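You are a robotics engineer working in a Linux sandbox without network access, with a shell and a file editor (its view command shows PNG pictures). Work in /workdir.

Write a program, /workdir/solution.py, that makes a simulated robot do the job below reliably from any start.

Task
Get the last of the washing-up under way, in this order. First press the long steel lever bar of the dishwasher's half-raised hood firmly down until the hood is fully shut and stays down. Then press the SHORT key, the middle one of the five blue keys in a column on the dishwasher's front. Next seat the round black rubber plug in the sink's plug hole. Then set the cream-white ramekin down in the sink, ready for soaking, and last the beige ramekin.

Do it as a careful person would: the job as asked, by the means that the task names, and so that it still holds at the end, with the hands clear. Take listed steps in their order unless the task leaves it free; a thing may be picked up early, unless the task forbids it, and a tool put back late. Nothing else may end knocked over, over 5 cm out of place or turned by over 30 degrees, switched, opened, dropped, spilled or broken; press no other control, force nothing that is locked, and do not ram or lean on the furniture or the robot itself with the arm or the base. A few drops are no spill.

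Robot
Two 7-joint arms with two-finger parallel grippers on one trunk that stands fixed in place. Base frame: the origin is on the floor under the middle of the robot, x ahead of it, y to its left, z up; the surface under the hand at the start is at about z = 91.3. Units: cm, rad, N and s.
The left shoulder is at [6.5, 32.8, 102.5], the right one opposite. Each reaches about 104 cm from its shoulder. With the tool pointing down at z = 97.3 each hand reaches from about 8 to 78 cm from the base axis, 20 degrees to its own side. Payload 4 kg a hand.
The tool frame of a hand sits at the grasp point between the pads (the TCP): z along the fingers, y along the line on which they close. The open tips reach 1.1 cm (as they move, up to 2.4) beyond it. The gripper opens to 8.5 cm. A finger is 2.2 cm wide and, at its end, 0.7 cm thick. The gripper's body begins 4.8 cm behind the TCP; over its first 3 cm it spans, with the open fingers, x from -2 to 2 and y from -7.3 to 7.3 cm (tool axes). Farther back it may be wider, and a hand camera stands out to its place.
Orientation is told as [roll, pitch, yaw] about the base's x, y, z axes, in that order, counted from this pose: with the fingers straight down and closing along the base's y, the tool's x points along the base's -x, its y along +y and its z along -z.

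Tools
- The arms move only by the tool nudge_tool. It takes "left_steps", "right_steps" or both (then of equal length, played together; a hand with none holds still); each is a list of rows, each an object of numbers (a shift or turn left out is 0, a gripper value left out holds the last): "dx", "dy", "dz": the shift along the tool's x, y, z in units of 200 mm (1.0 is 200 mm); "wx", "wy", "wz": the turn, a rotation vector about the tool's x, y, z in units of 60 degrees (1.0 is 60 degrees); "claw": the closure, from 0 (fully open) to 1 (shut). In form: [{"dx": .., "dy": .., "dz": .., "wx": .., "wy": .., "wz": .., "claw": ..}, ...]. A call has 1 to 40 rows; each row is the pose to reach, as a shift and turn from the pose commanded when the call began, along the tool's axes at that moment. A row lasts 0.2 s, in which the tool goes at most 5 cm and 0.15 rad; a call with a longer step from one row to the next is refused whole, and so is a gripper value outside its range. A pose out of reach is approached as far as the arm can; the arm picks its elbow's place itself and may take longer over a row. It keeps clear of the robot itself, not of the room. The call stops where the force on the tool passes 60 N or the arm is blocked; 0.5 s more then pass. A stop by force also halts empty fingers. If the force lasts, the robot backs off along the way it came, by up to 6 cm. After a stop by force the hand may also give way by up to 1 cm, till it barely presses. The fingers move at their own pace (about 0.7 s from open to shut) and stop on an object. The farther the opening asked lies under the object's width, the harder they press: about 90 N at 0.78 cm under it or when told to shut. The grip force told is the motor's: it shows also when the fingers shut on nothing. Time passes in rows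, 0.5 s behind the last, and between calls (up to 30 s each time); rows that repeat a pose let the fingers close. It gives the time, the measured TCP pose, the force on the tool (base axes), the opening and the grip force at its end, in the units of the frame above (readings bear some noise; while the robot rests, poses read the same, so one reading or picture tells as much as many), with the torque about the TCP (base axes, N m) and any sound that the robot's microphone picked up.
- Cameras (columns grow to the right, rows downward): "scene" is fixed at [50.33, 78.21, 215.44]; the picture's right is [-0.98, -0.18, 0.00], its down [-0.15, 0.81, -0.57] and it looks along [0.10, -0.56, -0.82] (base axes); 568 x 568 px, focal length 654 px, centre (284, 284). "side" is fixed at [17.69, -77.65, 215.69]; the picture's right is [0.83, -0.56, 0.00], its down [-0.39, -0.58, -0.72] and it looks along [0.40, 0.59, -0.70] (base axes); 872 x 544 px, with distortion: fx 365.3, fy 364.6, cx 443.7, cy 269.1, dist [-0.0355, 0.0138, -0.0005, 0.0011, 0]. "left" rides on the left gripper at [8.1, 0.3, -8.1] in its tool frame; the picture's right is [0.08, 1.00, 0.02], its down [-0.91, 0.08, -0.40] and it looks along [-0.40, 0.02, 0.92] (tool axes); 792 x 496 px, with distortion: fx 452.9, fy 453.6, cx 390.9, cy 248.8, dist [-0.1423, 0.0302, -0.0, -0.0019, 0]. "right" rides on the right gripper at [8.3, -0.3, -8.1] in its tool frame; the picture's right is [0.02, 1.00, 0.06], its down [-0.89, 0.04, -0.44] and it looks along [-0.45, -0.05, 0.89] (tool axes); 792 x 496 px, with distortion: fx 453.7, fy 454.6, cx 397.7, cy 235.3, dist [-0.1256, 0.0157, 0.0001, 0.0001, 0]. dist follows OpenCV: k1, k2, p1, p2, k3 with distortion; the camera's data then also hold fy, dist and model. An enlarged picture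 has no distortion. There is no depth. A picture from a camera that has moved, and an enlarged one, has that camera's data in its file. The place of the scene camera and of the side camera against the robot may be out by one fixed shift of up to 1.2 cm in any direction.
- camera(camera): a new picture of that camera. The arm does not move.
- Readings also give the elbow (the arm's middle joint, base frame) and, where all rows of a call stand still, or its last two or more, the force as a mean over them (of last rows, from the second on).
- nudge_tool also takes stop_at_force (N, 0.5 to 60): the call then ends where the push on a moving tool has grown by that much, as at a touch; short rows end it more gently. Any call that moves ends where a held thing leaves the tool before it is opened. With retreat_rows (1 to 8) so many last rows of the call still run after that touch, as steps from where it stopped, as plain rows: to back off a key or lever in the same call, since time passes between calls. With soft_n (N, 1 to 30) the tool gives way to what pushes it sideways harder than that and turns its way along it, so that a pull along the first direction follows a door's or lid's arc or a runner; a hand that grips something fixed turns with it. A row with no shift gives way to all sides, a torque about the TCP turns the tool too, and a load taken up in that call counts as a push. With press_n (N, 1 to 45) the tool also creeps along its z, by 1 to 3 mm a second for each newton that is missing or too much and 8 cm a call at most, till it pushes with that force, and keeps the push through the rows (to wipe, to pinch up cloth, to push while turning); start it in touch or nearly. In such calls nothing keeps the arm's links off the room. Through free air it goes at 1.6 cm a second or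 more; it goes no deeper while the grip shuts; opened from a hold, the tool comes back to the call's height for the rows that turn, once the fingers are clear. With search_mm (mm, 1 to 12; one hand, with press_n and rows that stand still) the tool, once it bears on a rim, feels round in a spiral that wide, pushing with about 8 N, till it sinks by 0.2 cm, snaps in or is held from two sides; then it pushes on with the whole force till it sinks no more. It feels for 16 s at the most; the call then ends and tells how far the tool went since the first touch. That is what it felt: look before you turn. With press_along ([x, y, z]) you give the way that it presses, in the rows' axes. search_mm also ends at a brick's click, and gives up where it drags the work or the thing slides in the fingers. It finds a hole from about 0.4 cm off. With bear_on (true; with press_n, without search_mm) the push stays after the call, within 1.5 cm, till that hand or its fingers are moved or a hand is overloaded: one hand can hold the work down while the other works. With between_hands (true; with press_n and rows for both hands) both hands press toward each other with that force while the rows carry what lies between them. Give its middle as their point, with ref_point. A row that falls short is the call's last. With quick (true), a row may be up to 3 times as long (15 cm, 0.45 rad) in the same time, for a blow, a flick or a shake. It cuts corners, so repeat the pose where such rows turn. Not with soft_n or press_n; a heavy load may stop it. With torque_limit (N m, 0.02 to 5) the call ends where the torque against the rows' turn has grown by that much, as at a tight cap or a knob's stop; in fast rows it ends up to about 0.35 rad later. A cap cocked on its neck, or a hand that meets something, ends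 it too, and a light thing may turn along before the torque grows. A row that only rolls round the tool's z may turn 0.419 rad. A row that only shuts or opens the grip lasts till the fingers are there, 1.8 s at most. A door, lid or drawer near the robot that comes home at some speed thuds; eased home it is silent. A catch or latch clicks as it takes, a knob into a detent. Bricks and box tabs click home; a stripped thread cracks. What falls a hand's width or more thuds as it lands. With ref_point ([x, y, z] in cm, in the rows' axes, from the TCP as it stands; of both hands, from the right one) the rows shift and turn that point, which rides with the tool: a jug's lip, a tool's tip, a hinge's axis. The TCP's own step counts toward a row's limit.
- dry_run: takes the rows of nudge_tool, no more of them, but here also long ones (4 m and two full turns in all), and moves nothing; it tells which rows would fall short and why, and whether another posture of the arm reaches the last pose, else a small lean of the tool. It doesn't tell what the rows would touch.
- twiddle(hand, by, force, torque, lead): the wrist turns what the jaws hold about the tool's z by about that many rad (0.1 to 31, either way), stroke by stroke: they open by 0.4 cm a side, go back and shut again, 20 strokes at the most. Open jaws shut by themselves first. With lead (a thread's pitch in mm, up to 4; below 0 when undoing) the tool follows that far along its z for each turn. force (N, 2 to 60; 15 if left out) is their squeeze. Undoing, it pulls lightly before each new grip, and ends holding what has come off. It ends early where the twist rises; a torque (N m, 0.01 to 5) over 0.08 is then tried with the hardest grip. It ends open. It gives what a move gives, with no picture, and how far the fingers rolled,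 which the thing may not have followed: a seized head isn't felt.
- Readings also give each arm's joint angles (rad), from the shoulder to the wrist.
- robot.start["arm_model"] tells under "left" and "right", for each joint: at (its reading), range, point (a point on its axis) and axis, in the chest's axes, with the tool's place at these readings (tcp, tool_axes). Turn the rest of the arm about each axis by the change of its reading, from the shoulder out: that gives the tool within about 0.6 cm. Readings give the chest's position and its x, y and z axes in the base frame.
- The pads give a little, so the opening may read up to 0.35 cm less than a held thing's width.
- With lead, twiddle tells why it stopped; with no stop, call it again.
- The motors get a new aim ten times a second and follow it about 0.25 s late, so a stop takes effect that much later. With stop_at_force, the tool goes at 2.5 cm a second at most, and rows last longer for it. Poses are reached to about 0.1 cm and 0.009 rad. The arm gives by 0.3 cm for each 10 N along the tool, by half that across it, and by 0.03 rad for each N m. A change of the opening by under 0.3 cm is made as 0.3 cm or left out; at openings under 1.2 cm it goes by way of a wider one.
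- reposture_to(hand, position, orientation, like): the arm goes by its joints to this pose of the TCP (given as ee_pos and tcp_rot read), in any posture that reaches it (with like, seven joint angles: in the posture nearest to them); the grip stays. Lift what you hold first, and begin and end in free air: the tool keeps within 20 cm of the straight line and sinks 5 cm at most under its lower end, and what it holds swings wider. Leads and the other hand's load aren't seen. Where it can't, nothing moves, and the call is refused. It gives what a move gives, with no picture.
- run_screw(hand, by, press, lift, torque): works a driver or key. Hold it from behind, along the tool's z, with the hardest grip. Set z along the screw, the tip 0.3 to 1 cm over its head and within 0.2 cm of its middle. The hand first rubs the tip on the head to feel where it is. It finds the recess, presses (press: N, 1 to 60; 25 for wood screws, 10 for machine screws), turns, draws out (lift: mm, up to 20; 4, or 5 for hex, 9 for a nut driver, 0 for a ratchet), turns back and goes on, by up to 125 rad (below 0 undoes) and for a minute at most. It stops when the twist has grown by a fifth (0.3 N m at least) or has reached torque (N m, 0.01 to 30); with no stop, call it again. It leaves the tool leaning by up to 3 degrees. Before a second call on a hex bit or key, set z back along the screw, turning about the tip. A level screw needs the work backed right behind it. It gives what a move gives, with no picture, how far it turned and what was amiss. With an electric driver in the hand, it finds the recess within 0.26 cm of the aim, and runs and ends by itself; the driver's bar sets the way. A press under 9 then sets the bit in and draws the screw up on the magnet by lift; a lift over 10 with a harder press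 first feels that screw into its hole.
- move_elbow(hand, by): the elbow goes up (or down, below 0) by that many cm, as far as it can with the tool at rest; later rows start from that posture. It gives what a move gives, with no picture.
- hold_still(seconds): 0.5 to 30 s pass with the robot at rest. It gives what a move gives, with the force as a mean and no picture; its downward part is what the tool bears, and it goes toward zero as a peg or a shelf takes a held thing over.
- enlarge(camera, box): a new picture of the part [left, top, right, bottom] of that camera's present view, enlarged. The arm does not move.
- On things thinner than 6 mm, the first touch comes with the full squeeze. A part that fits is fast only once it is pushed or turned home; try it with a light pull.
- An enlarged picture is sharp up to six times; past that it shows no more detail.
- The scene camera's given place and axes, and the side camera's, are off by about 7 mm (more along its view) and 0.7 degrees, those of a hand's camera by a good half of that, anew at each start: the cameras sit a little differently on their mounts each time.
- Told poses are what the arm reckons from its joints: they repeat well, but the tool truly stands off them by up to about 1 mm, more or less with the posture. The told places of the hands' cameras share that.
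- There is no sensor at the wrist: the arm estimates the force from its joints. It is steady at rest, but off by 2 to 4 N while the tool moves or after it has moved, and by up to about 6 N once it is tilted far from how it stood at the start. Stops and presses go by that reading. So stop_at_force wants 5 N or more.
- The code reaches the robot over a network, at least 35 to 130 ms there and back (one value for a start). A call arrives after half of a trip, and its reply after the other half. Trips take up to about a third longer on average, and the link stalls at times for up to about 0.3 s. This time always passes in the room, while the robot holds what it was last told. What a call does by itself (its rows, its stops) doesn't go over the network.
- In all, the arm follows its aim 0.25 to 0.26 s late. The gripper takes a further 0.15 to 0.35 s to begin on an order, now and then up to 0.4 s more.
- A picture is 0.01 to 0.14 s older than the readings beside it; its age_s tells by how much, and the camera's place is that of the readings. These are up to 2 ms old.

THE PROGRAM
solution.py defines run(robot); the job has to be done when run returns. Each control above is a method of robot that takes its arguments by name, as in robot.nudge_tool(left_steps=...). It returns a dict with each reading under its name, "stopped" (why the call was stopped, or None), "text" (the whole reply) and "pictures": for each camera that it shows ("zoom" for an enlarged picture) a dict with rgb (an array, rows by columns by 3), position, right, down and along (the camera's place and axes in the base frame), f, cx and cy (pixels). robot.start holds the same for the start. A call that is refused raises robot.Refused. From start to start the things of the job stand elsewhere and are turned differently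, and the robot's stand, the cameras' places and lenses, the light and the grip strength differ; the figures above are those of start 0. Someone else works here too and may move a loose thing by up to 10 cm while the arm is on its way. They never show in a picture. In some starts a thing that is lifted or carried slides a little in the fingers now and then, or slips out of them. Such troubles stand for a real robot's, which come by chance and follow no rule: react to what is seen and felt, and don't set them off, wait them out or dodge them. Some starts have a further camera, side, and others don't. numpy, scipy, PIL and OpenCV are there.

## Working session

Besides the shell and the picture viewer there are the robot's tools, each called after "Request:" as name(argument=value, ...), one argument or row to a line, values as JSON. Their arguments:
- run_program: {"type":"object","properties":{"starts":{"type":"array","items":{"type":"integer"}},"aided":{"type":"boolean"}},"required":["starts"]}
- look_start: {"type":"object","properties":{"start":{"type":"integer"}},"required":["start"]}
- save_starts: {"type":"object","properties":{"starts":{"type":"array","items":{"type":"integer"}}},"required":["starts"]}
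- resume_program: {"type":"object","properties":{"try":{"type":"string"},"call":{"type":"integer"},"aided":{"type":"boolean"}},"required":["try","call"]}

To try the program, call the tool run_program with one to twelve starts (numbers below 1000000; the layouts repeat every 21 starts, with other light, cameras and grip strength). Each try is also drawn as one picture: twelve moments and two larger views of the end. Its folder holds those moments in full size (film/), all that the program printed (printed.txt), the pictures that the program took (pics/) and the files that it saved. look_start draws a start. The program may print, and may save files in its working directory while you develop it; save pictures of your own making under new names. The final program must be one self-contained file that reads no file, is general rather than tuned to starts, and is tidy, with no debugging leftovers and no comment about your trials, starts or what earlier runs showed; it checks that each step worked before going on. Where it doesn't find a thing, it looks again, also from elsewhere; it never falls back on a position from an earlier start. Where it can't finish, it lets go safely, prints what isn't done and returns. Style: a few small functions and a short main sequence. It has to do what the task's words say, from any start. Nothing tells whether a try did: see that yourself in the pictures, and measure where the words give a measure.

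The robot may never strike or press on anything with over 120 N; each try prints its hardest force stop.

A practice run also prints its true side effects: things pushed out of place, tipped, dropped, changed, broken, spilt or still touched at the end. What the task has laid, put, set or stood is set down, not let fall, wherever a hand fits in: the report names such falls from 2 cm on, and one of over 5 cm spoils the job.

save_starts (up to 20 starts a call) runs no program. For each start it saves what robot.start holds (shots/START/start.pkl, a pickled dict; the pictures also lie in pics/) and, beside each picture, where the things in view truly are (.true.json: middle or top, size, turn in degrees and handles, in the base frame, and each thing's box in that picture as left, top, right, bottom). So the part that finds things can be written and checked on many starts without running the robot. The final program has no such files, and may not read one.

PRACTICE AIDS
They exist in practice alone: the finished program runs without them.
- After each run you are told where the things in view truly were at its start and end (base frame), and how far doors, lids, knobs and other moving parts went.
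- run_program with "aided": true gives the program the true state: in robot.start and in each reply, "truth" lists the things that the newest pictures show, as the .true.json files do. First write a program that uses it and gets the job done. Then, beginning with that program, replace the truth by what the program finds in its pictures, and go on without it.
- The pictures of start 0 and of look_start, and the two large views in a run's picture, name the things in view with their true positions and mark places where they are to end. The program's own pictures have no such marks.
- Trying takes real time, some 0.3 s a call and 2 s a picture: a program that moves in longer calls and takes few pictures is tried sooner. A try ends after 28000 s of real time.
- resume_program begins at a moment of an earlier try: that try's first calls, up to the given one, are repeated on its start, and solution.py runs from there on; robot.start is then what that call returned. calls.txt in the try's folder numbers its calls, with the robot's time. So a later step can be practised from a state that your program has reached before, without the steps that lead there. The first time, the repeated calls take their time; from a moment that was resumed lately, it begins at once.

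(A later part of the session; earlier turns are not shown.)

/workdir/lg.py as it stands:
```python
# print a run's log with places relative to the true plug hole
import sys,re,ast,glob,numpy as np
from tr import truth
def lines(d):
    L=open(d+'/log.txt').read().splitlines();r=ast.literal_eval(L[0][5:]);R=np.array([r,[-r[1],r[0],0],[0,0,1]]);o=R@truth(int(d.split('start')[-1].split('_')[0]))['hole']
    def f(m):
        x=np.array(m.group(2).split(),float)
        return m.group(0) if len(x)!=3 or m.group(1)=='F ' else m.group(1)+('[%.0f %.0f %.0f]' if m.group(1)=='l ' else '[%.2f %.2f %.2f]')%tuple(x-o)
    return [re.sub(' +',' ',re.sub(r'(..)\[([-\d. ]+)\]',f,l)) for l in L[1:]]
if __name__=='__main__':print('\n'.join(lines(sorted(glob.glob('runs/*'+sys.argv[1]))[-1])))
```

Request:
run_program(
  starts=[1018,1006,1012,2006,2000,2019,2004,2015,2017,2005,2001,2014],
)

```text
start 1018: the program ran to its end; ended at 357 s after 197 calls; force stops 0; side effects: none; picture: runs/017_start1018/film.png
truly, at the start (base frame, cm): hood handle middle [92.3, 41.6, 151.6], turned to 30.0 degrees (shut 0.0, open 60.0); short wash key middle [60.9, 31.5, 68.6], slid to -0.0 (shut 0.0, open 0.2); sink plug middle [80.6, -60.0, 92.2], turned -3.0 degrees; plug hole top [65.7, -29.1, 61.9], turned -132.0 degrees; ramekin middle [42.3, -46.0, 92.3], turned -134.0 degrees; sink top [65.7, -29.1, 61.9], turned -132.0 degrees; ramekin middle [51.4, -54.2, 92.3], turned -132.0 degrees; microfibre cloth middle [46.1, -14.5, 91.7], its own corners [[45.0, -2.6, 89.7], [44.6, -3.4, 91.4], [57.8, -13.9, 89.2], [56.6, -13.0, 87.7]], 46% lying open; lid middle [17.8, -56.0, 103.9], turned -59.0 degrees; stain powder tub middle [17.8, -56.0, 97.8], turned -59.0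 degrees; microfibre cloth middle [56.1, -4.4, 91.5], its own corners [[52.0, 5.3, 90.9], [53.1, 4.3, 93.2], [65.7, -6.2, 89.8], [63.8, -2.9, 87.2]], 48% lying open; scouring sponge middle [64.8, 6.0, 93.1]
truly, at the end (base frame, cm): hood handle middle [96.8, 37.5, 125.5], turned to -0.0 degrees (shut 0.0, open 60.0); short wash key middle [60.9, 31.5, 68.6], slid to -0.0 (shut 0.0, open 0.2); sink plug middle [65.8, -29.1, 63.4], turned 60.0 degrees; plug hole top [65.7, -29.1, 61.9], turned -132.0 degrees; ramekin middle [55.8, -34.0, 63.4], turned -67.0 degrees; sink top [65.7, -29.1, 61.9], turned -132.0 degrees; ramekin middle [66.2, -40.4, 63.4], turned -125.0 degrees; drain key middle [60.9, 31.5, 73.8], slid to -0.0 (shut 0.0, open 0.2); long wash key middle [60.9, 31.5, 71.2], slid to -0.0 (shut 0.0, open 0.2); rinse key middle [60.9, 31.5, 66.0], slid to -0.0 (shut 0.0, open 0.2); power key middle [60.9, 31.5, 63.2], slid to -0.0 (shut 0.0, open 0.2); microfibre cloth middle [46.1, -14.5, 91.7], its own corners [[45.0, -2.6, 89.7], [44.6, -3.4, 91.4], [57.8, -13.9, 89.2], [56.6, -13.0, 87.7]], 46% lying open; lid middle [17.8, -56.0, 103.9], turned -59.0 degrees; spray tap spout middle [78.7, -48.8, 127.0], turned to 0.0 degrees (shut 0.0, open 60.0); stain powder tub middle [17.8, -56.0, 97.8], turned -59.0 degrees; microfibre cloth middle [56.1, -4.4, 91.5], its own corners [[52.0, 5.3, 90.9], [53.1, 4.3, 93.2], [65.7, -6.2, 89.8], [63.8, -2.9, 87.2]], 48% lying open
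truly, parts that move: hood handle turns from 0 (shut) to 60 (open) degrees: 30 at the start, -0 to 30 on the way, -0 at the end; short wash key slides from 0 (shut) to 2 (open) mm: -0 at the start, -0 to 2 on the way, -0 at the end; drain key slides from 0 (shut) to 2 (open) mm: -0 at the start, -0 to -0 on the way, -0 at the end; long wash key slides from 0 (shut) to 2 (open) mm: -0 at the start, -0 to -0 on the way, -0 at the end; rinse key slides from 0 (shut) to 2 (open) mm: -0 at the start, -0 to -0 on the way, -0 at the end; power key slides from 0 (shut) to 2 (open) mm: -0 at the start, -0 to -0 on the way, -0 at the end; right slide block turns from -2 (shut) to 62 (open) degrees: 30 at the start, -0 to 30 on the way, -0 at the end; dishwasher hood slides from 0 (shut) to 495 (open) mm: 243.8 at the start, 0.3 to 243.8 on the way, 0.3 at the end

start 1006: the program ran to its end; ended at 362 s after 206 calls; force stops 0; side effects: none; picture: runs/017_start1006/film.png
truly, at the start (base frame, cm): hood handle middle [91.3, 37.3, 151.4], turned to 30.0 degrees (shut 0.0, open 60.0); short wash key middle [59.9, 27.1, 68.4], slid to -0.0 (shut 0.0, open 0.2); sink plug middle [74.0, -68.7, 92.1], turned 148.0 degrees; plug hole top [65.0, -33.5, 61.7], turned -132.0 degrees; ramekin middle [29.7, -38.0, 92.1], turned -161.0 degrees; sink top [65.0, -33.5, 61.7], turned -132.0 degrees; ramekin middle [53.3, -60.7, 92.1], turned 149.0 degrees; microfibre cloth middle [45.3, -19.0, 91.5], its own corners [[44.2, -7.1, 89.6], [43.8, -7.9, 91.3], [57.0, -18.4, 89.0], [55.8, -17.5, 87.5]], 46% lying open; microfibre cloth middle [55.3, -8.8, 91.3], its own corners [[51.1, 0.9, 90.8], [52.2, -0.2, 93.0], [64.9, -10.6, 89.6], [63.0, -7.3, 87.0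]], 48% lying open; tumbler middle [42.4, -70.6, 95.9], turned -41.0 degrees
truly, at the end (base frame, cm): hood handle middle [95.8, 33.2, 125.4], turned to -0.0 degrees (shut 0.0, open 60.0); short wash key middle [59.9, 27.1, 68.4], slid to -0.0 (shut 0.0, open 0.2); sink plug middle [65.2, -33.4, 63.3], turned -161.0 degrees; plug hole top [65.0, -33.5, 61.7], turned -132.0 degrees; ramekin middle [53.9, -39.7, 63.2], turned -158.0 degrees; sink top [65.0, -33.5, 61.7], turned -132.0 degrees; ramekin middle [65.7, -44.9, 63.2], turned 158.0 degrees; drain key middle [59.9, 27.1, 73.6], slid to -0.0 (shut 0.0, open 0.2); long wash key middle [59.9, 27.1, 71.0], slid to -0.0 (shut 0.0, open 0.2); rinse key middle [59.9, 27.1, 65.8], slid to -0.0 (shut 0.0, open 0.2); power key middle [59.9, 27.1, 63.0], slid to -0.0 (shut 0.0, open 0.2); microfibre cloth middle [45.3, -19.0, 91.5], its own corners [[44.2, -7.1, 89.6], [43.8, -7.9, 91.3], [57.0, -18.4, 89.0], [55.8, -17.5, 87.5]], 46% lying open; tumbler middle [42.4, -70.6, 95.9], turned -41.0 degrees; spray tap spout middle [78.0, -53.2, 126.8], turned to 0.0 degrees (shut 0.0, open 60.0); microfibre cloth middle [55.3, -8.8, 91.3], its own corners [[51.1, 0.9, 90.8], [52.2, -0.2, 93.0], [64.9, -10.6, 89.6], [63.0, -7.3, 87.0]], 48% lying open; wilted leaves middle [60.3, 82.4, 65.3], turned -145.0 degrees
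truly, parts that move: hood handle turns from 0 (shut) to 60 (open) degrees: 30 at the start, -0 to 30 on the way, -0 at the end; short wash key slides from 0 (shut) to 2 (open) mm: -0 at the start, -0 to 1.2 on the way, -0 at the end; drain key slides from 0 (shut) to 2 (open) mm: -0 at the start, -0 to -0 on the way, -0 at the end; long wash key slides from 0 (shut) to 2 (open) mm: -0 at the start, -0 to -0 on the way, -0 at the end; rinse key slides from 0 (shut) to 2 (open) mm: -0 at the start, -0 to -0 on the way, -0 at the end; power key slides from 0 (shut) to 2 (open) mm: -0 at the start, -0 to -0 on the way, -0 at the end; right slide block turns from -2 (shut) to 62 (open) degrees: 30 at the start, -0 to 30 on the way, -0 at the end; dishwasher hood slides from 0 (shut) to 495 (open) mm: 141 at the start, 0.3 to 141 on the way, 0.3 at the end

start 1012: the program ran to its end; ended at 352 s after 197 calls; force stops 0; side effects: none; picture: runs/017_start1012/film.png
truly, at the start (base frame, cm): hood handle middle [94.1, 35.8, 151.4], turned to 30.0 degrees (shut 0.0, open 60.0); short wash key middle [62.4, 26.6, 68.4], slid to -0.0 (shut 0.0, open 0.2); sink plug middle [74.6, -63.4, 92.1], turned -22.0 degrees; plug hole top [65.4, -34.1, 61.8], turned -134.0 degrees; ramekin middle [43.8, -52.6, 92.2], turned -134.0 degrees; sink top [65.4, -34.1, 61.8], turned -134.0 degrees; ramekin middle [53.2, -61.5, 92.2], turned -134.0 degrees; microfibre cloth middle [46.2, -18.9, 91.5], its own corners [[45.5, -7.0, 89.6], [45.1, -7.8, 91.3], [57.9, -18.7, 89.0], [56.8, -17.7, 87.6]], 46% lying open; funnel middle [19.3, -55.6, 97.8], turned 127.0 degrees; overflow pipe middle [33.4, -66.5, 101.7], turned -166.0 degrees; microfibre cloth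 middle [56.5, -9.1, 91.3], its own corners [[52.7, 0.8, 90.8], [53.8, -0.3, 93.1], [66.1, -11.2, 89.6], [64.3, -7.8, 87.0]], 48% lying open
truly, at the end (base frame, cm): hood handle middle [98.5, 31.6, 125.4], turned to -0.0 degrees (shut 0.0, open 60.0); short wash key middle [62.4, 26.6, 68.4], slid to -0.0 (shut 0.0, open 0.2); sink plug middle [65.6, -34.0, 63.2], turned 18.0 degrees; plug hole top [65.4, -34.1, 61.8], turned -134.0 degrees; ramekin middle [59.6, -42.7, 63.3], turned -126.0 degrees; sink top [65.4, -34.1, 61.8], turned -134.0 degrees; ramekin middle [71.0, -42.4, 63.3], turned -107.0 degrees; drain key middle [62.4, 26.6, 73.6], slid to -0.0 (shut 0.0, open 0.2); long wash key middle [62.4, 26.6, 71.0], slid to -0.0 (shut 0.0, open 0.2); rinse key middle [62.4, 26.6, 65.9], slid to -0.0 (shut 0.0, open 0.2); power key middle [62.4, 26.6, 63.1], slid to -0.0 (shut 0.0, open 0.2); microfibre cloth middle [46.2, -18.9, 91.5], its own corners [[45.5, -7.0, 89.6], [45.1, -7.8, 91.3], [57.9, -18.7, 89.0], [56.8, -17.7, 87.6]], 46% lying open; overflow pipe middle [33.4, -66.5, 101.7], turned -166.0 degrees; chrysanthemum head middle [68.6, 68.3, 66.1], turned -141.0 degrees; funnel middle [19.3, -55.6, 97.8], turned 127.0 degrees; wilted flower middle [75.2, 71.2, 65.2], turned -141.0 degrees
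truly, parts that move: hood handle turns from 0 (shut) to 60 (open) degrees: 30 at the start, -0 to 30 on the way, -0 at the end; short wash key slides from 0 (shut) to 2 (open) mm: -0 at the start, -0 to 2 on the way, -0 at the end; drain key slides from 0 (shut) to 2 (open) mm: -0 at the start, -0 to -0 on the way, -0 at the end; long wash key slides from 0 (shut) to 2 (open) mm: -0 at the start, -0 to -0 on the way, -0 at the end; rinse key slides from 0 (shut) to 2 (open) mm: -0 at the start, -0 to -0 on the way, -0 at the end; power key slides from 0 (shut) to 2 (open) mm: -0 at the start, -0 to -0 on the way, -0 at the end; right slide block turns from -2 (shut) to 62 (open) degrees: 30 at the start, -0 to 30 on the way, -0 at the end; dishwasher hood slides from 0 (shut) to 495 (open) mm: 243.8 at the start, 0.3 to 243.8 on the way, 0.3 at the end

start 2006: the program ran to its end; ended at 355 s after 201 calls; force stops 0; side effects: none; picture: runs/017_start2006/film.png
truly, at the start (base frame, cm): hood handle middle [93.7, 44.8, 151.7], turned to 30.0 degrees (shut 0.0, open 60.0); short wash key middle [62.9, 32.9, 68.8], slid to -0.0 (shut 0.0, open 0.2); sink plug middle [85.5, -53.6, 92.4], turned -139.0 degrees; plug hole top [71.2, -27.3, 62.1], turned -129.0 degrees; ramekin middle [45.8, -43.0, 92.5], turned 49.0 degrees; sink top [71.2, -27.3, 62.1], turned -129.0 degrees; ramekin middle [56.3, -51.6, 92.5], turned -135.0 degrees; cutlery basket middle [29.0, -54.2, 97.9], turned -133.0 degrees; microfibre cloth middle [50.8, -13.8, 91.9], its own corners [[49.0, -2.1, 89.9], [48.7, -2.9, 91.6], [62.4, -12.6, 89.3], [61.2, -11.8, 87.9]], 46% lying open; mug middle [44.5, -68.5, 96.4], turned 26.0 degrees; microfibre cloth middle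 [60.2, -3.2, 91.6], its own corners [[55.5, 6.3, 91.1], [56.7, 5.3, 93.4], [69.9, -4.5, 89.9], [67.8, -1.2, 87.3]], 48% lying open; scouring sponge middle [68.2, 7.7, 93.3]
truly, at the end (base frame, cm): hood handle middle [98.4, 41.0, 125.7], turned to -0.0 degrees (shut 0.0, open 60.0); short wash key middle [62.9, 32.9, 68.8], slid to -0.0 (shut 0.0, open 0.2); sink plug middle [71.3, -27.5, 63.6], turned -112.0 degrees; plug hole top [71.2, -27.3, 62.1], turned -129.0 degrees; ramekin middle [67.9, -37.7, 63.6], turned 54.0 degrees; sink top [71.2, -27.3, 62.1], turned -129.0 degrees; ramekin middle [81.5, -30.7, 63.6], turned -98.0 degrees; drain key middle [62.9, 32.9, 74.0], slid to -0.0 (shut 0.0, open 0.2); long wash key middle [62.9, 32.9, 71.4], slid to -0.0 (shut 0.0, open 0.2); rinse key middle [62.9, 32.9, 66.2], slid to -0.0 (shut 0.0, open 0.2); power key middle [62.9, 32.9, 63.4], slid to -0.0 (shut 0.0, open 0.2); microfibre cloth middle [50.8, -13.8, 91.9], its own corners [[49.0, -2.1, 89.9], [48.7, -2.9, 91.6], [62.4, -12.6, 89.3], [61.2, -11.8, 87.9]], 46% lying open; chrysanthemum head middle [65.5, 74.9, 66.5], turned -136.0 degrees; wilted leaves middle [57.4, 80.5, 65.4], turned -136.0 degrees; cutlery basket middle [29.0, -54.2, 97.9], turned -133.0 degrees; wilted flower middle [71.8, 78.5, 65.5], turned -136.0 degrees
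truly, parts that move: hood handle turns from 0 (shut) to 60 (open) degrees: 30 at the start, -0 to 30 on the way, -0 at the end; short wash key slides from 0 (shut) to 2 (open) mm: -0 at the start, -0 to 1.9 on the way, -0 at the end; drain key slides from 0 (shut) to 2 (open) mm: -0 at the start, -0 to -0 on the way, -0 at the end; long wash key slides from 0 (shut) to 2 (open) mm: -0 at the start, -0 to -0 on the way, -0 at the end; rinse key slides from 0 (shut) to 2 (open) mm: -0 at the start, -0 to -0 on the way, -0 at the end; power key slides from 0 (shut) to 2 (open) mm: -0 at the start, -0 to -0 on the way, -0 at the end; right slide block turns from -2 (shut) to 62 (open) degrees: 30 at the start, -0 to 30 on the way, -0 at the end; dishwasher hood slides from 0 (shut) to 495 (open) mm: 141 at the start, 0.3 to 141 on the way, 0.3 at the end

start 2000: the program ran to its end; ended at 346 s after 199 calls; force stops 0; side effects: none; picture: runs/017_start2000/film.png
truly, at the start (base frame, cm): hood handle middle [97.4, 32.8, 151.8], turned to 30.0 degrees (shut 0.0, open 60.0); short wash key middle [65.4, 25.0, 68.8], slid to -0.0 (shut 0.0, open 0.2); sink plug middle [71.3, -68.5, 92.5], turned -73.0 degrees; plug hole top [65.8, -35.8, 62.1], turned -136.0 degrees; ramekin middle [36.5, -46.1, 92.6], turned -114.0 degrees; sink top [65.8, -35.8, 62.1], turned -136.0 degrees; ramekin middle [50.2, -60.1, 92.6], turned -135.0 degrees; microfibre cloth middle [47.3, -19.8, 91.9], its own corners [[47.1, -7.9, 90.0], [46.6, -8.7, 91.7], [59.0, -20.1, 89.4], [57.9, -19.1, 88.0]], 46% lying open; microfibre cloth middle [58.0, -10.4, 91.7], its own corners [[54.6, -0.5, 91.2], [55.6, -1.6, 93.4], [67.5, -13.0, 90.0], [65.8, -9.5, 87.4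]], 48% lying open; yellow pail middle [26.2, -67.6, 99.6], turned -155.0 degrees
truly, at the end (base frame, cm): hood handle middle [101.6, 28.4, 125.8], turned to -0.0 degrees (shut 0.0, open 60.0); short wash key middle [65.4, 25.0, 68.8], slid to -0.0 (shut 0.0, open 0.2); sink plug middle [65.9, -35.9, 63.6], turned -28.0 degrees; plug hole top [65.8, -35.8, 62.1], turned -136.0 degrees; ramekin middle [54.2, -41.1, 63.7], turned -106.0 degrees; sink top [65.8, -35.8, 62.1], turned -136.0 degrees; ramekin middle [65.4, -47.2, 63.7], turned -128.0 degrees; drain key middle [65.4, 25.0, 74.0], slid to -0.0 (shut 0.0, open 0.2); long wash key middle [65.4, 25.0, 71.4], slid to -0.0 (shut 0.0, open 0.2); rinse key middle [65.4, 25.0, 66.2], slid to -0.0 (shut 0.0, open 0.2); power key middle [65.4, 25.0, 63.4], slid to -0.0 (shut 0.0, open 0.2); microfibre cloth middle [47.3, -19.8, 91.9], its own corners [[47.1, -7.9, 90.0], [46.6, -8.7, 91.7], [59.0, -20.1, 89.4], [57.9, -19.1, 88.0]], 46% lying open; chrysanthemum head middle [66.5, 71.5, 67.1], turned -144.0 degrees; wilted leaves middle [59.6, 77.5, 66.0], turned -144.0 degrees; yellow pail middle [26.2, -67.6, 99.6], turned -155.0 degrees; wilted flower middle [72.4, 74.3, 66.4], turned -146.0 degrees
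truly, parts that move: hood handle turns from 0 (shut) to 60 (open) degrees: 30 at the start, -0 to 30 on the way, -0 at the end; short wash key slides from 0 (shut) to 2 (open) mm: -0 at the start, -0 to 1.9 on the way, -0 at the end; drain key slides from 0 (shut) to 2 (open) mm: -0 at the start, -0 to -0 on the way, -0 at the end; long wash key slides from 0 (shut) to 2 (open) mm: -0 at the start, -0 to -0 on the way, -0 at the end; rinse key slides from 0 (shut) to 2 (open) mm: -0 at the start, -0 to -0 on the way, -0 at the end; power key slides from 0 (shut) to 2 (open) mm: -0 at the start, -0 to -0 on the way, -0 at the end; right slide block turns from -2 (shut) to 62 (open) degrees: 30 at the start, -0 to 30 on the way, -0 at the end; dishwasher hood slides from 0 (shut) to 495 (open) mm: 243.8 at the start, 0.3 to 243.8 on the way, 0.3 at the end

start 2019: the program ran to its end; ended at 337 s after 195 calls; force stops 0; side effects: none; picture: runs/017_start2019/film.png
truly, at the start (base frame, cm): hood handle middle [96.6, 36.9, 151.2], turned to 30.0 degrees (shut 0.0, open 60.0); short wash key middle [64.9, 27.8, 68.2], slid to -0.0 (shut 0.0, open 0.2); sink plug middle [73.1, -69.2, 91.9], turned -176.0 degrees; plug hole top [67.9, -32.9, 61.5], turned -134.0 degrees; ramekin middle [37.0, -42.4, 91.9], turned -140.0 degrees; sink top [67.9, -32.9, 61.5], turned -134.0 degrees; ramekin middle [50.9, -55.6, 91.9], turned 134.0 degrees; microfibre cloth middle [48.8, -17.7, 91.3], its own corners [[48.0, -5.8, 89.4], [47.6, -6.6, 91.1], [60.4, -17.5, 88.8], [59.3, -16.5, 87.3]], 46% lying open; funnel middle [21.7, -55.9, 97.0], turned -146.0 degrees; microfibre cloth middle [59.1, -7.9, 91.1], its own corners [[55.3, 1.9, 90.6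], [56.3, 0.9, 92.8], [68.6, -10.0, 89.4], [66.8, -6.6, 86.8]], 48% lying open; mug middle [41.3, -71.7, 95.9], turned -67.0 degrees
truly, at the end (base frame, cm): hood handle middle [101.0, 32.7, 125.2], turned to -0.0 degrees (shut 0.0, open 60.0); short wash key middle [64.9, 27.8, 68.2], slid to -0.0 (shut 0.0, open 0.2); sink plug middle [67.9, -32.9, 63.0], turned -123.0 degrees; plug hole top [67.9, -32.9, 61.5], turned -134.0 degrees; ramekin middle [56.4, -38.7, 63.0], turned -131.0 degrees; sink top [67.9, -32.9, 61.5], turned -134.0 degrees; ramekin middle [68.0, -44.0, 63.0], turned 142.0 degrees; drain key middle [64.9, 27.8, 73.4], slid to -0.0 (shut 0.0, open 0.2); long wash key middle [64.9, 27.8, 70.8], slid to -0.0 (shut 0.0, open 0.2); rinse key middle [64.9, 27.8, 65.6], slid to -0.0 (shut 0.0, open 0.2); power key middle [64.9, 27.8, 62.8], slid to -0.0 (shut 0.0, open 0.2); microfibre cloth middle [48.8, -17.7, 91.3], its own corners [[48.0, -5.8, 89.4], [47.6, -6.6, 91.1], [60.4, -17.5, 88.8], [59.3, -16.5, 87.3]], 46% lying open; chrysanthemum head middle [71.2, 69.4, 65.9], turned -141.0 degrees; wilted leaves middle [63.6, 75.7, 64.8], turned -141.0 degrees; funnel middle [21.7, -55.9, 97.0], turned -146.0 degrees; mug middle [41.3, -71.7, 95.9], turned -67.0 degrees
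truly, parts that move: hood handle turns from 0 (shut) to 60 (open) degrees: 30 at the start, -0 to 30 on the way, -0 at the end; short wash key slides from 0 (shut) to 2 (open) mm: -0 at the start, -0 to 1.8 on the way, -0 at the end; drain key slides from 0 (shut) to 2 (open) mm: -0 at the start, -0 to -0 on the way, -0 at the end; long wash key slides from 0 (shut) to 2 (open) mm: -0 at the start, -0 to -0 on the way, -0 at the end; rinse key slides from 0 (shut) to 2 (open) mm: -0 at the start, -0 to -0 on the way, -0 at the end; power key slides from 0 (shut) to 2 (open) mm: -0 at the start, -0 to -0 on the way, -0 at the end; right slide block turns from -2 (shut) to 62 (open) degrees: 30 at the start, -0 to 30 on the way, -0 at the end; dishwasher hood slides from 0 (shut) to 495 (open) mm: 243.8 at the start, 0.3 to 243.8 on the way, 0.3 at the end

start 2004: the program ran to its end; ended at 339 s after 198 calls; force stops 0; side effects: none; picture: runs/017_start2004/film.png
truly, at the start (base frame, cm): hood handle middle [97.9, 22.2, 152.9], turned to 30.0 degrees (shut 0.0, open 60.0); short wash key middle [65.6, 15.8, 70.0], slid to -0.0 (shut 0.0, open 0.2); sink plug middle [64.2, -79.8, 93.6], turned -65.0 degrees; plug hole top [63.3, -44.9, 63.3], turned -139.0 degrees; ramekin middle [31.5, -51.6, 93.7], turned -147.0 degrees; sink top [63.3, -44.9, 63.3], turned -139.0 degrees; ramekin middle [42.1, -63.1, 93.7], turned 46.0 degrees; microfibre cloth middle [45.5, -28.1, 93.0], its own corners [[45.8, -16.2, 91.1], [45.3, -16.9, 92.8], [57.1, -28.9, 90.5], [56.1, -27.9, 89.1]], 46% lying open; microfibre cloth middle [56.6, -19.2, 92.8], its own corners [[53.7, -9.1, 92.3], [54.6, -10.2, 94.6], [65.9, -22.2, 91.1], [64.5, -18.6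, 88.5]], 48% lying open; tumbler middle [18.7, -66.4, 97.5], turned -23.0 degrees; scouring sponge middle [66.4, -9.9, 94.5]
truly, at the end (base frame, cm): hood handle middle [101.9, 17.6, 126.9], turned to -0.0 degrees (shut 0.0, open 60.0); short wash key middle [65.6, 15.8, 70.0], slid to -0.0 (shut 0.0, open 0.2); sink plug middle [63.2, -45.0, 64.7], turned -15.0 degrees; plug hole top [63.3, -44.9, 63.3], turned -139.0 degrees; ramekin middle [51.3, -49.6, 64.8], turned -139.0 degrees; sink top [63.3, -44.9, 63.3], turned -139.0 degrees; ramekin middle [59.4, -55.9, 64.8], turned 54.0 degrees; drain key middle [65.6, 15.8, 75.2], slid to -0.0 (shut 0.0, open 0.2); long wash key middle [65.6, 15.8, 72.6], slid to -0.0 (shut 0.0, open 0.2); rinse key middle [65.6, 15.8, 67.4], slid to -0.0 (shut 0.0, open 0.2); power key middle [65.6, 15.8, 64.6], slid to -0.0 (shut 0.0, open 0.2); chrysanthemum head middle [74.4, 53.0, 68.1], turned -146.0 degrees; microfibre cloth middle [45.5, -28.1, 93.0], its own corners [[45.8, -16.2, 91.1], [45.3, -16.9, 92.8], [57.1, -28.9, 90.5], [56.1, -27.9, 89.1]], 46% lying open; wilted leaves middle [67.4, 59.8, 67.1], turned -146.0 degrees; tumbler middle [18.7, -66.4, 97.5], turned -23.0 degrees; spray tap spout middle [73.8, -66.0, 128.4], turned to 0.0 degrees (shut 0.0, open 60.0)
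truly, parts that move: hood handle turns from 0 (shut) to 60 (open) degrees: 30 at the start, -0 to 30 on the way, -0 at the end; short wash key slides from 0 (shut) to 2 (open) mm: -0 at the start, -0 to 1.3 on the way, -0 at the end; drain key slides from 0 (shut) to 2 (open) mm: -0 at the start, -0 to -0 on the way, -0 at the end; long wash key slides from 0 (shut) to 2 (open) mm: -0 at the start, -0 to -0 on the way, -0 at the end; rinse key slides from 0 (shut) to 2 (open) mm: -0 at the start, -0 to -0 on the way, -0 at the end; power key slides from 0 (shut) to 2 (open) mm: -0 at the start, -0 to -0 on the way, -0 at the end; right slide block turns from -2 (shut) to 62 (open) degrees: 30 at the start, -0 to 30 on the way, -0 at the end; dishwasher hood slides from 0 (shut) to 495 (open) mm: 243.8 at the start, 0.3 to 243.8 on the way, 0.3 at the end

start 2015: the program ran to its end; ended at 340 s after 199 calls; force stops 0; side effects: none; picture: runs/017_start2015/film.png
truly, at the start (base frame, cm): hood handle middle [92.6, 31.7, 151.7], turned to 30.0 degrees (shut 0.0, open 60.0); short wash key middle [60.7, 23.7, 68.7], slid to -0.0 (shut 0.0, open 0.2); sink plug middle [65.7, -76.8, 92.4], turned -146.0 degrees; plug hole top [61.5, -37.1, 62.0], turned -136.0 degrees; ramekin middle [33.1, -48.4, 92.4], turned -134.0 degrees; sink top [61.5, -37.1, 62.0], turned -136.0 degrees; ramekin middle [43.4, -59.1, 92.4], turned -151.0 degrees; microfibre cloth middle [42.9, -21.3, 91.8], its own corners [[42.6, -9.4, 89.9], [42.1, -10.1, 91.6], [54.6, -21.5, 89.3], [53.5, -20.5, 87.8]], 46% lying open; microfibre cloth middle [53.6, -11.8, 91.6], its own corners [[50.1, -1.9, 91.0], [51.1, -3.0, 93.3], [63.0, -14.3, 89.9], [61.4, -10.8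, 87.3]], 48% lying open; funnel middle [8.6, -58.8, 97.7], turned -26.0 degrees
truly, at the end (base frame, cm): hood handle middle [96.9, 27.3, 125.7], turned to -0.0 degrees (shut 0.0, open 60.0); short wash key middle [60.7, 23.7, 68.7], slid to -0.0 (shut 0.0, open 0.2); sink plug middle [61.7, -37.2, 63.5], turned -88.0 degrees; plug hole top [61.5, -37.1, 62.0], turned -136.0 degrees; ramekin middle [49.9, -42.5, 63.5], turned -126.0 degrees; sink top [61.5, -37.1, 62.0], turned -136.0 degrees; ramekin middle [58.4, -48.4, 63.5], turned -143.0 degrees; drain key middle [60.7, 23.7, 73.9], slid to -0.0 (shut 0.0, open 0.2); long wash key middle [60.7, 23.7, 71.3], slid to -0.0 (shut 0.0, open 0.2); rinse key middle [60.7, 23.7, 66.1], slid to -0.0 (shut 0.0, open 0.2); power key middle [60.7, 23.7, 63.3], slid to -0.0 (shut 0.0, open 0.2); microfibre cloth middle [42.9, -21.3, 91.8], its own corners [[42.6, -9.4, 89.9], [42.1, -10.1, 91.6], [54.6, -21.5, 89.3], [53.5, -20.5, 87.8]], 46% lying open; spray tap spout middle [73.1, -57.7, 127.1], turned to 0.0 degrees (shut 0.0, open 60.0); crumpled paper towel middle [65.7, 76.4, 67.2], turned -143.0 degrees; microfibre cloth middle [53.6, -11.8, 91.6], its own corners [[50.1, -1.9, 91.0], [51.1, -3.0, 93.3], [63.0, -14.3, 89.9], [61.4, -10.8, 87.3]], 48% lying open; funnel middle [8.6, -58.8, 97.7], turned -26.0 degrees
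truly, parts that move: hood handle turns from 0 (shut) to 60 (open) degrees: 30 at the start, -0 to 30 on the way, -0 at the end; short wash key slides from 0 (shut) to 2 (open) mm: -0 at the start, -0 to 2 on the way, -0 at the end; drain key slides from 0 (shut) to 2 (open) mm: -0 at the start, -0 to -0 on the way, -0 at the end; long wash key slides from 0 (shut) to 2 (open) mm: -0 at the start, -0 to -0 on the way, -0 at the end; rinse key slides from 0 (shut) to 2 (open) mm: -0 at the start, -0 to -0 on the way, -0 at the end; power key slides from 0 (shut) to 2 (open) mm: -0 at the start, -0 to -0 on the way, -0 at the end; right slide block turns from -2 (shut) to 62 (open) degrees: 30 at the start, -0 to 30 on the way, -0 at the end; dishwasher hood slides from 0 (shut) to 495 (open) mm: 140.2 at the start, 0.3 to 140.2 on the way, 0.3 at the end

start 2017: the program ran to its end; ended at 350 s after 199 calls; force stops 0; side effects: none; picture: runs/017_start2017/film.png
truly, at the start (base frame, cm): hood handle middle [84.3, 41.5, 151.4], turned to 30.0 degrees (shut 0.0, open 60.0); short wash key middle [53.2, 30.4, 68.5], slid to -0.0 (shut 0.0, open 0.2); sink plug middle [67.6, -70.0, 92.1], turned -106.0 degrees; plug hole top [60.0, -30.0, 61.8], turned -130.0 degrees; ramekin middle [34.9, -45.8, 92.2], turned -113.0 degrees; sink top [60.0, -30.0, 61.8], turned -130.0 degrees; ramekin middle [45.5, -54.7, 92.2], turned -130.0 degrees; microfibre cloth middle [39.9, -16.0, 91.6], its own corners [[38.4, -4.2, 89.6], [38.1, -5.0, 91.3], [51.6, -15.1, 89.0], [50.4, -14.2, 87.6]], 46% lying open; microfibre cloth middle [49.6, -5.5, 91.4], its own corners [[45.2, 4.0, 90.8], [46.3, 3.0, 93.1], [59.3, -7.1, 89.7], [57.3, -3.8, 87.0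]], 48% lying open; cutlery basket middle [26.5, -66.7, 97.6], turned -10.0 degrees; deep insert pan middle [76.1, 28.2, 108.3], turned -130.0 degrees; scouring sponge middle [57.9, 5.1, 93.0]; spray tap spout middle [73.6, -49.3, 126.9], turned to 0.0 degrees (shut 0.0, open 60.0); drain key middle [53.2, 30.4, 73.7], slid to -0.0 (shut 0.0, open 0.2); long wash key middle [53.2, 30.4, 71.1], slid to -0.0 (shut 0.0, open 0.2)
truly, at the end (base frame, cm): hood handle middle [88.9, 37.6, 125.4], turned to -0.0 degrees (shut 0.0, open 60.0); short wash key middle [53.2, 30.4, 68.5], slid to -0.0 (shut 0.0, open 0.2); sink plug middle [60.0, -29.9, 63.3], turned -48.0 degrees; plug hole top [60.0, -30.0, 61.8], turned -130.0 degrees; ramekin middle [48.9, -36.3, 63.3], turned -105.0 degrees; sink top [60.0, -30.0, 61.8], turned -130.0 degrees; ramekin middle [60.8, -41.2, 63.3], turned -123.0 degrees; drain key middle [53.2, 30.4, 73.7], slid to -0.0 (shut 0.0, open 0.2); long wash key middle [53.2, 30.4, 71.1], slid to -0.0 (shut 0.0, open 0.2); rinse key middle [53.2, 30.4, 65.9], slid to -0.0 (shut 0.0, open 0.2); power key middle [53.2, 30.4, 63.1], slid to -0.0 (shut 0.0, open 0.2); microfibre cloth middle [39.9, -16.0, 91.6], its own corners [[38.4, -4.2, 89.6], [38.1, -5.0, 91.3], [51.6, -15.1, 89.0], [50.4, -14.2, 87.6]], 46% lying open; cutlery basket middle [26.5, -66.7, 97.6], turned -10.0 degrees; spray tap spout middle [73.6, -49.3, 126.9], turned to 0.0 degrees (shut 0.0, open 60.0); chrysanthemum head middle [53.2, 83.1, 65.6], turned -114.0 degrees; microfibre cloth middle [49.6, -5.5, 91.4], its own corners [[45.2, 4.0, 90.8], [46.3, 3.0, 93.1], [59.3, -7.1, 89.7], [57.3, -3.8, 87.0]], 48% lying open
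truly, parts that move: hood handle turns from 0 (shut) to 60 (open) degrees: 30 at the start, -0 to 30 on the way, -0 at the end; short wash key slides from 0 (shut) to 2 (open) mm: -0 at the start, -0 to 2 on the way, -0 at the end; spray tap spout turns from 0 (shut) to 60 (open) degrees: 0 at the start, 0 to 0 on the way, 0 at the end; drain key slides from 0 (shut) to 2 (open) mm: -0 at the start, -0 to -0 on the way, -0 at the end; long wash key slides from 0 (shut) to 2 (open) mm: -0 at the start, -0 to -0 on the way, -0 at the end; rinse key slides from 0 (shut) to 2 (open) mm: -0 at the start, -0 to -0 on the way, -0 at the end; power key slides from 0 (shut) to 2 (open) mm: -0 at the start, -0 to -0 on the way, -0 at the end; right slide block turns from -2 (shut) to 62 (open) degrees: 30 at the start, -0 to 30 on the way, -0 at the end

start 2005: the program ran to its end; ended at 355 s after 201 calls; force stops 0; side effects: none; picture: runs/017_start2005/film.png
truly, at the start (base frame, cm): hood handle middle [92.3, 41.6, 151.6], turned to 30.0 degrees (shut 0.0, open 60.0); short wash key middle [60.9, 31.5, 68.6], slid to -0.0 (shut 0.0, open 0.2); sink plug middle [80.6, -60.0, 92.2], turned -3.0 degrees; plug hole top [65.7, -29.1, 61.9], turned -132.0 degrees; ramekin middle [42.3, -46.0, 92.3], turned -134.0 degrees; sink top [65.7, -29.1, 61.9], turned -132.0 degrees; ramekin middle [51.4, -54.2, 92.3], turned -132.0 degrees; microfibre cloth middle [46.1, -14.5, 91.7], its own corners [[45.0, -2.6, 89.7], [44.6, -3.4, 91.4], [57.8, -13.9, 89.2], [56.6, -13.0, 87.7]], 46% lying open; lid middle [17.7, -56.0, 103.9], turned -59.0 degrees; stain powder tub middle [17.7, -56.0, 97.8], turned -59.0 degrees; microfibre cloth middle [56.1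, -4.4, 91.5], its own corners [[52.0, 5.3, 90.9], [53.1, 4.3, 93.2], [65.7, -6.2, 89.8], [63.8, -2.9, 87.2]], 48% lying open; scouring sponge middle [64.8, 6.0, 93.1]
truly, at the end (base frame, cm): hood handle middle [96.8, 37.5, 125.5], turned to -0.0 degrees (shut 0.0, open 60.0); short wash key middle [60.9, 31.5, 68.6], slid to -0.0 (shut 0.0, open 0.2); sink plug middle [65.9, -29.1, 63.4], turned 56.0 degrees; plug hole top [65.7, -29.1, 61.9], turned -132.0 degrees; ramekin middle [57.3, -35.3, 63.4], turned -107.0 degrees; sink top [65.7, -29.1, 61.9], turned -132.0 degrees; ramekin middle [67.5, -41.6, 63.4], turned -125.0 degrees; drain key middle [60.9, 31.5, 73.8], slid to -0.0 (shut 0.0, open 0.2); long wash key middle [60.9, 31.5, 71.2], slid to -0.0 (shut 0.0, open 0.2); rinse key middle [60.9, 31.5, 66.0], slid to -0.0 (shut 0.0, open 0.2); power key middle [60.9, 31.5, 63.2], slid to -0.0 (shut 0.0, open 0.2); microfibre cloth middle [46.1, -14.5, 91.7], its own corners [[45.0, -2.6, 89.7], [44.6, -3.4, 91.4], [57.8, -13.9, 89.2], [56.6, -13.0, 87.7]], 46% lying open; lid middle [17.7, -56.0, 103.9], turned -59.0 degrees; spray tap spout middle [78.7, -48.8, 127.0], turned to 0.0 degrees (shut 0.0, open 60.0); stain powder tub middle [17.7, -56.0, 97.8], turned -59.0 degrees; microfibre cloth middle [56.1, -4.4, 91.5], its own corners [[52.0, 5.3, 90.9], [53.1, 4.3, 93.2], [65.7, -6.2, 89.8], [63.8, -2.9, 87.2]], 48% lying open
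truly, parts that move: hood handle turns from 0 (shut) to 60 (open) degrees: 30 at the start, -0 to 30 on the way, -0 at the end; short wash key slides from 0 (shut) to 2 (open) mm: -0 at the start, -0 to 2 on the way, -0 at the end; drain key slides from 0 (shut) to 2 (open) mm: -0 at the start, -0 to -0 on the way, -0 at the end; long wash key slides from 0 (shut) to 2 (open) mm: -0 at the start, -0 to -0 on the way, -0 at the end; rinse key slides from 0 (shut) to 2 (open) mm: -0 at the start, -0 to -0 on the way, -0 at the end; power key slides from 0 (shut) to 2 (open) mm: -0 at the start, -0 to -0 on the way, -0 at the end; right slide block turns from -2 (shut) to 62 (open) degrees: 30 at the start, -0 to 30 on the way, -0 at the end; dishwasher hood slides from 0 (shut) to 495 (open) mm: 141.1 at the start, 0.3 to 141.1 on the way, 0.3 at the end

start 2001: the program ran to its end; ended at 316 s after 181 calls; force stops 0; side effects: none; picture: runs/017_start2001/film.png
truly, at the start (base frame, cm): hood handle middle [96.3, 43.1, 152.4], turned to 30.0 degrees (shut 0.0, open 60.0); short wash key middle [65.2, 32.3, 69.4], slid to -0.0 (shut 0.0, open 0.2); sink plug middle [64.1, -58.6, 93.1], turned -131.0 degrees; plug hole top [71.5, -28.2, 62.7], turned -131.0 degrees; ramekin middle [44.3, -42.1, 93.1], turned -124.0 degrees; sink top [71.5, -28.2, 62.7], turned -131.0 degrees; ramekin middle [73.4, -66.5, 93.1], turned -145.0 degrees; microfibre cloth middle [51.5, -14.1, 92.5], its own corners [[50.1, -2.2, 90.6], [49.8, -3.0, 92.3], [63.2, -13.2, 90.0], [62.0, -12.3, 88.5]], 46% lying open; microfibre cloth middle [61.3, -3.7, 92.3], its own corners [[56.9, 5.9, 91.7], [58.0, 4.9, 94.0], [70.9, -5.3, 90.6], [69.0, -2.0, 88.0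]], 48% lying open
truly, at the end (base frame, cm): hood handle middle [100.9, 39.2, 126.4], turned to -0.0 degrees (shut 0.0, open 60.0); short wash key middle [65.2, 32.3, 69.4], slid to -0.0 (shut 0.0, open 0.2); sink plug middle [71.6, -28.1, 64.2], turned -73.0 degrees; plug hole top [71.5, -28.2, 62.7], turned -131.0 degrees; ramekin middle [63.4, -34.5, 64.2], turned -87.0 degrees; sink top [71.5, -28.2, 62.7], turned -131.0 degrees; ramekin middle [76.5, -37.7, 64.2], turned -127.0 degrees; drain key middle [65.2, 32.3, 74.6], slid to -0.0 (shut 0.0, open 0.2); long wash key middle [65.2, 32.3, 72.0], slid to -0.0 (shut 0.0, open 0.2); rinse key middle [65.2, 32.3, 66.8], slid to -0.0 (shut 0.0, open 0.2); power key middle [65.2, 32.3, 64.0], slid to -0.0 (shut 0.0, open 0.2); microfibre cloth middle [51.5, -14.1, 92.5], its own corners [[50.1, -2.2, 90.6], [49.8, -3.0, 92.3], [63.2, -13.2, 90.0], [62.0, -12.3, 88.5]], 46% lying open; chrysanthemum head middle [67.7, 74.7, 67.0], turned -138.0 degrees; wilted leaves middle [59.9, 80.5, 66.0], turned -138.0 degrees; wilted flower middle [74.2, 78.0, 66.2], turned -138.0 degrees; spray tap spout middle [84.9, -47.6, 127.8], turned to 0.0 degrees (shut 0.0, open 60.0)
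truly, parts that move: hood handle turns from 0 (shut) to 60 (open) degrees: 30 at the start, -0 to 30 on the way, -0 at the end; short wash key slides from 0 (shut) to 2 (open) mm: -0 at the start, -0 to 2 on the way, -0 at the end; drain key slides from 0 (shut) to 2 (open) mm: -0 at the start, -0 to -0 on the way, -0 at the end; long wash key slides from 0 (shut) to 2 (open) mm: -0 at the start, -0 to -0 on the way, -0 at the end; rinse key slides from 0 (shut) to 2 (open) mm: -0 at the start, -0 to -0 on the way, -0 at the end; power key slides from 0 (shut) to 2 (open) mm: -0 at the start, -0 to -0 on the way, -0 at the end; right slide block turns from -2 (shut) to 62 (open) degrees: 30 at the start, -0 to 30 on the way, -0 at the end; dishwasher hood slides from 0 (shut) to 495 (open) mm: 243.8 at the start, 0.3 to 243.8 on the way, 0.3 at the end

start 2014: the program ran to its end; ended at 386 s after 214 calls; force stops 0; side effects: none; picture: runs/017_start2014/film.png
truly, at the start (base frame, cm): hood handle middle [91.3, 37.3, 151.4], turned to 30.0 degrees (shut 0.0, open 60.0); short wash key middle [59.9, 27.1, 68.4], slid to -0.0 (shut 0.0, open 0.2); sink plug middle [74.0, -68.7, 92.1], turned 148.0 degrees; plug hole top [65.0, -33.5, 61.7], turned -132.0 degrees; ramekin middle [29.7, -38.0, 92.1], turned -161.0 degrees; sink top [65.0, -33.5, 61.7], turned -132.0 degrees; ramekin middle [53.3, -60.7, 92.1], turned 149.0 degrees; microfibre cloth middle [45.3, -19.0, 91.5], its own corners [[44.2, -7.1, 89.6], [43.8, -7.9, 91.3], [57.0, -18.4, 89.0], [55.8, -17.5, 87.5]], 46% lying open; microfibre cloth middle [55.3, -8.8, 91.3], its own corners [[51.1, 0.9, 90.8], [52.2, -0.2, 93.0], [64.9, -10.6, 89.6], [63.0, -7.3, 87.0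]], 48% lying open; tumbler middle [42.4, -70.6, 95.9], turned -41.0 degrees
truly, at the end (base frame, cm): hood handle middle [95.8, 33.2, 125.4], turned to -0.0 degrees (shut 0.0, open 60.0); short wash key middle [59.9, 27.1, 68.4], slid to -0.0 (shut 0.0, open 0.2); sink plug middle [64.9, -33.7, 63.3], turned -164.0 degrees; plug hole top [65.0, -33.5, 61.7], turned -132.0 degrees; ramekin middle [53.7, -39.8, 63.2], turned -157.0 degrees; sink top [65.0, -33.5, 61.7], turned -132.0 degrees; ramekin middle [65.5, -44.8, 63.2], turned 158.0 degrees; drain key middle [59.9, 27.1, 73.6], slid to -0.0 (shut 0.0, open 0.2); long wash key middle [59.9, 27.1, 71.0], slid to -0.0 (shut 0.0, open 0.2); rinse key middle [59.9, 27.1, 65.8], slid to -0.0 (shut 0.0, open 0.2); power key middle [59.9, 27.1, 63.0], slid to -0.0 (shut 0.0, open 0.2); microfibre cloth middle [45.3, -19.0, 91.5], its own corners [[44.2, -7.1, 89.6], [43.8, -7.9, 91.3], [57.0, -18.4, 89.0], [55.8, -17.5, 87.5]], 46% lying open; tumbler middle [42.4, -70.6, 95.9], turned -41.0 degrees; spray tap spout middle [78.0, -53.2, 126.8], turned to 0.0 degrees (shut 0.0, open 60.0); microfibre cloth middle [55.3, -8.8, 91.3], its own corners [[51.1, 0.9, 90.8], [52.2, -0.2, 93.0], [64.9, -10.6, 89.6], [63.0, -7.3, 87.0]], 48% lying open; wilted leaves middle [60.2, 82.8, 65.3], turned -146.0 degrees
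truly, parts that move: hood handle turns from 0 (shut) to 60 (open) degrees: 30 at the start, -0 to 30 on the way, -0 at the end; short wash key slides from 0 (shut) to 2 (open) mm: -0 at the start, -0 to 2 on the way, -0 at the end; drain key slides from 0 (shut) to 2 (open) mm: -0 at the start, -0 to -0 on the way, -0 at the end; long wash key slides from 0 (shut) to 2 (open) mm: -0 at the start, -0 to -0 on the way, -0 at the end; rinse key slides from 0 (shut) to 2 (open) mm: -0 at the start, -0 to -0 on the way, -0 at the end; power key slides from 0 (shut) to 2 (open) mm: -0 at the start, -0 to -0 on the way, -0 at the end; right slide block turns from -2 (shut) to 62 (open) degrees: 30 at the start, -0 to 30 on the way, -0 at the end; dishwasher hood slides from 0 (shut) to 495 (open) mm: 88.1 at the start, 0.3 to 88.1 on the way, 0.3 at the end
```

```bash
cd /workdir && cp dev/main.py dev/main_v4.py; python3 sm.py 017
```

```text
017_start1006 thud@41 click, click@56 n1 search search P(.91 @30.0,-20.4 t60) P(.78 @25.0,-19.5 t32) P(.90 @-0.0,0.2 t25) C(.82 @-23.2,-26.9 t0) C(.81 @-4.4,-12.0 t0) B(.90 @9.4,-28.1 t22) B(.86 @8.0,-8.1 t25) END ['-0.12 0.27'] 3 
017_start1012 click@56 n2 search P(.87 @26.6,-14.8 t67) P(.85 @25.1,-19.7 t32) P(.90 @0.1,0.2 t25) C(.89 @-2.7,-28.2 t9) C(.82 @1.9,-9.8 t10) B(.90 @10.3,-28.3 t22) B(.87 @9.9,-2.2 t30) END ['0.11 0.31'] 3 
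017_start1018 thud@41 STOP@42l click@56 n2 search P(.65 @31.8,-13.2 t76) P(.84 @25.2,-19.4 t32) P(.90 @0.1,0.0 t25) C(.88 @-5.9,-28.1 t5) C(.79 @-4.1,-10.2 t0) B(.91 @6.2,-28.3 t16) B(.86 @8.0,-8.0 t25) END ['0.17 0.08'] 3 
017_start2000 thud@41 click@56 n2 search P(.91 @27.2,-18.6 t64) P(.80 @25.0,-19.6 t32) P(.90 @0.1,0.0 t25) C(.91 @-12.7,-28.2 t0) C(.82 @-4.2,-12.0 t0) B(.90 @6.8,-28.2 t18) B(.86 @8.0,-8.1 t25) END ['0.12 0.08'] 3 
017_start2001 thud@41 click@56 n2 search P(.72 @14.1,-27.8 t30) P(.88 @-0.1,0.5 t25) C(.90 @-11.6,-27.9 t6) C(.83 @-2.2,-9.8 t5) B(.89 @26.3,-27.5 t32) B(.86 @10.0,-3.7 t30) END ['-0.05 0.39'] 3 
017_start2004 click, click@56 n2 search P(.94 @27.0,-22.3 t58) P(.75 @25.1,-19.6 t32) P(.85 @0.2,0.1 t25) C(.90 @-15.4,-28.4 t0) C(.79 @-4.2,-12.2 t0) B(.90 @0.1,-28.0 t14) B(.89 @6.1,-10.2 t20) END ['0.07 0.03'] 3 
017_start2005 thud@41 STOP@42l click@56 n2 search P(.61 @31.8,-13.0 t76) F-7. -4. -1.@119 P(.80 @25.3,-19.5 t32) P(.90 @0.3,0.3 t25) C(.85 @-5.7,-28.1 t5) C(.83 @-2.0,-10.2 t5) B(.89 @6.6,-28.3 t17) B(.85 @10.0,-8.1 t25) END ['0.22 0.31'] 3 
017_start2006 click@56 n2 search P(.85 @27.5,-11.8 t67) P(.86 @25.4,-19.8 t32) P(.85 @0.2,-0.2 t25) C(.84 @-9.8,-28.3 t8) C(.87 @4.0,-10.3 t15) B(.88 @3.8,-28.4 t20) B(.87 @10.2,3.7 t30) END ['0.21 -0.18'] 3 
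017_start2014 click@56 n2 search P(.92 @30.0,-20.4 t60) P(.81 @25.1,-19.6 t32) P(.92 @0.3,0.2 t25) P(.87 @0.2,-0.2 t25) C(.83 @-23.1,-26.9 t0) C(.81 @-4.3,-12.1 t0) B(.91 @9.4,-28.1 t22) B(.85 @8.0,-8.1 t25) END ['0.08 -0.22'] 3 
017_start2015 thud@41 reach@42l click@56 n2 search P(.93 @31.4,-24.5 t58) P(.79 @25.2,-19.7 t32) P(.90 @0.3,-0.0 t25) C(.90 @-11.3,-28.4 t0) C(.79 @-4.3,-12.1 t0) B(.89 @3.5,-28.4 t12) B(.88 @6.0,-10.2 t20) END ['0.20 0.07'] 3 
017_start2017 click@56 n2 search P(.93 @31.5,-25.4 t58) P(.82 @25.1,-19.4 t32) P(.85 @-0.1,0.1 t25) C(.90 @-8.8,-28.1 t0) C(.80 @-4.2,-11.9 t0) B(.90 @5.0,-28.0 t12) B(.85 @7.9,-8.0 t25) END ['-0.09 0.21'] 3 
017_start2019 click@56 n2 search P(.94 @28.7,-22.8 t58) P(.82 @25.1,-19.4 t32) P(.85 @-0.1,0.0 t25) C(.86 @-15.6,-28.1 t0) C(.80 @-4.3,-12.0 t0) B(.89 @3.4,-28.1 t17) B(.87 @7.8,-8.0 t25) END ['-0.15 0.10'] 3 
```

```bash
cd /workdir && grep -c "click, click" runs/*/log.txt | grep -v ":0"; for s in 1006 2004 2000 2017; do python3 lg.py 017_start$s | grep -E "^5[5-7] " | sed 's/ q .* el/ el/' | cut -c1-200; done; sed -n 56,58p runs/017_start1006/calls.txt | cut -c1-400
```

```text
runs/008_start34/log.txt:1
runs/009_start53/log.txt:1
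runs/011_start61/log.txt:1
runs/011_start73/log.txt:1
runs/012_start1000/log.txt:1
runs/012_start1003/log.txt:1
runs/012_start1006/log.txt:1
runs/012_start1008/log.txt:1
runs/012_start1019/log.txt:1
runs/017_start1006/log.txt:1
runs/017_start2004/log.txt:1
55 nudge_ l 116.3 [-48.10 41.40 6.92] F [-0. -2. -1.] w 0.0 el [-109 39 17] 
56 nudge_ l 121.2 [-46.71 41.47 6.85] F [-3. -2. 2.] w 0.0 el [-108 41 18] STOP row 21 (left hand): the force on the tool changed by as much as was asked; the {'heard': 'click, click'}
57 nudge_ l 122.8 [-52.59 40.87 7.42] F [-1. -3. 1.] w 0.0 el [-112 42 24] 
55 nudge_ l 115.0 [-48.32 41.38 6.89] F [ 2. -3. 1.] w 0.0 el [-107 45 23] 
56 nudge_ l 119.8 [-46.85 41.40 6.87] F [-2. -5. 2.] w 0.0 el [-105 46 22] STOP row 21 (left hand): the force on the tool changed by as much as was asked; the {'heard': 'click, click'}
57 nudge_ l 121.4 [-52.67 40.86 7.38] F [ 3. -3. 3.] w 0.0 el [-111 44 23] 
55 nudge_ l 113.7 [-48.20 41.36 6.90] F [ 0. -2. -1.] w 0.0 el [-108 38 22] 
56 nudge_ l 118.6 [-46.66 41.36 6.91] F [-4. -3. -1.] w 0.0 el [-107 38 20] STOP row 22 (left hand): the force on the tool changed by as much as was asked; the {'heard': 'click'}
57 nudge_ l 120.2 [-52.54 40.89 7.41] F [-0. -1. -1.] w 0.0 el [-111 37 24] 
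55 nudge_ l 118.0 [-48.22 41.34 6.84] F [-1. 0. 2.] w 0.0 el [-108 38 20] 
56 nudge_ l 123.0 [-46.80 41.44 6.84] F [-6. -1. 4.] w 0.0 el [-107 38 18] STOP row 22 (left hand): the force on the tool changed by as much as was asked; the {'heard': 'click'}
57 nudge_ l 125.4 [-52.58 40.90 7.38] F [-0. 1. 3.] w 0.0 el [-111 38 24] 
56 121.2 s nudge_tool
57 122.8 s nudge_tool
58 124.6 s nudge_tool
```

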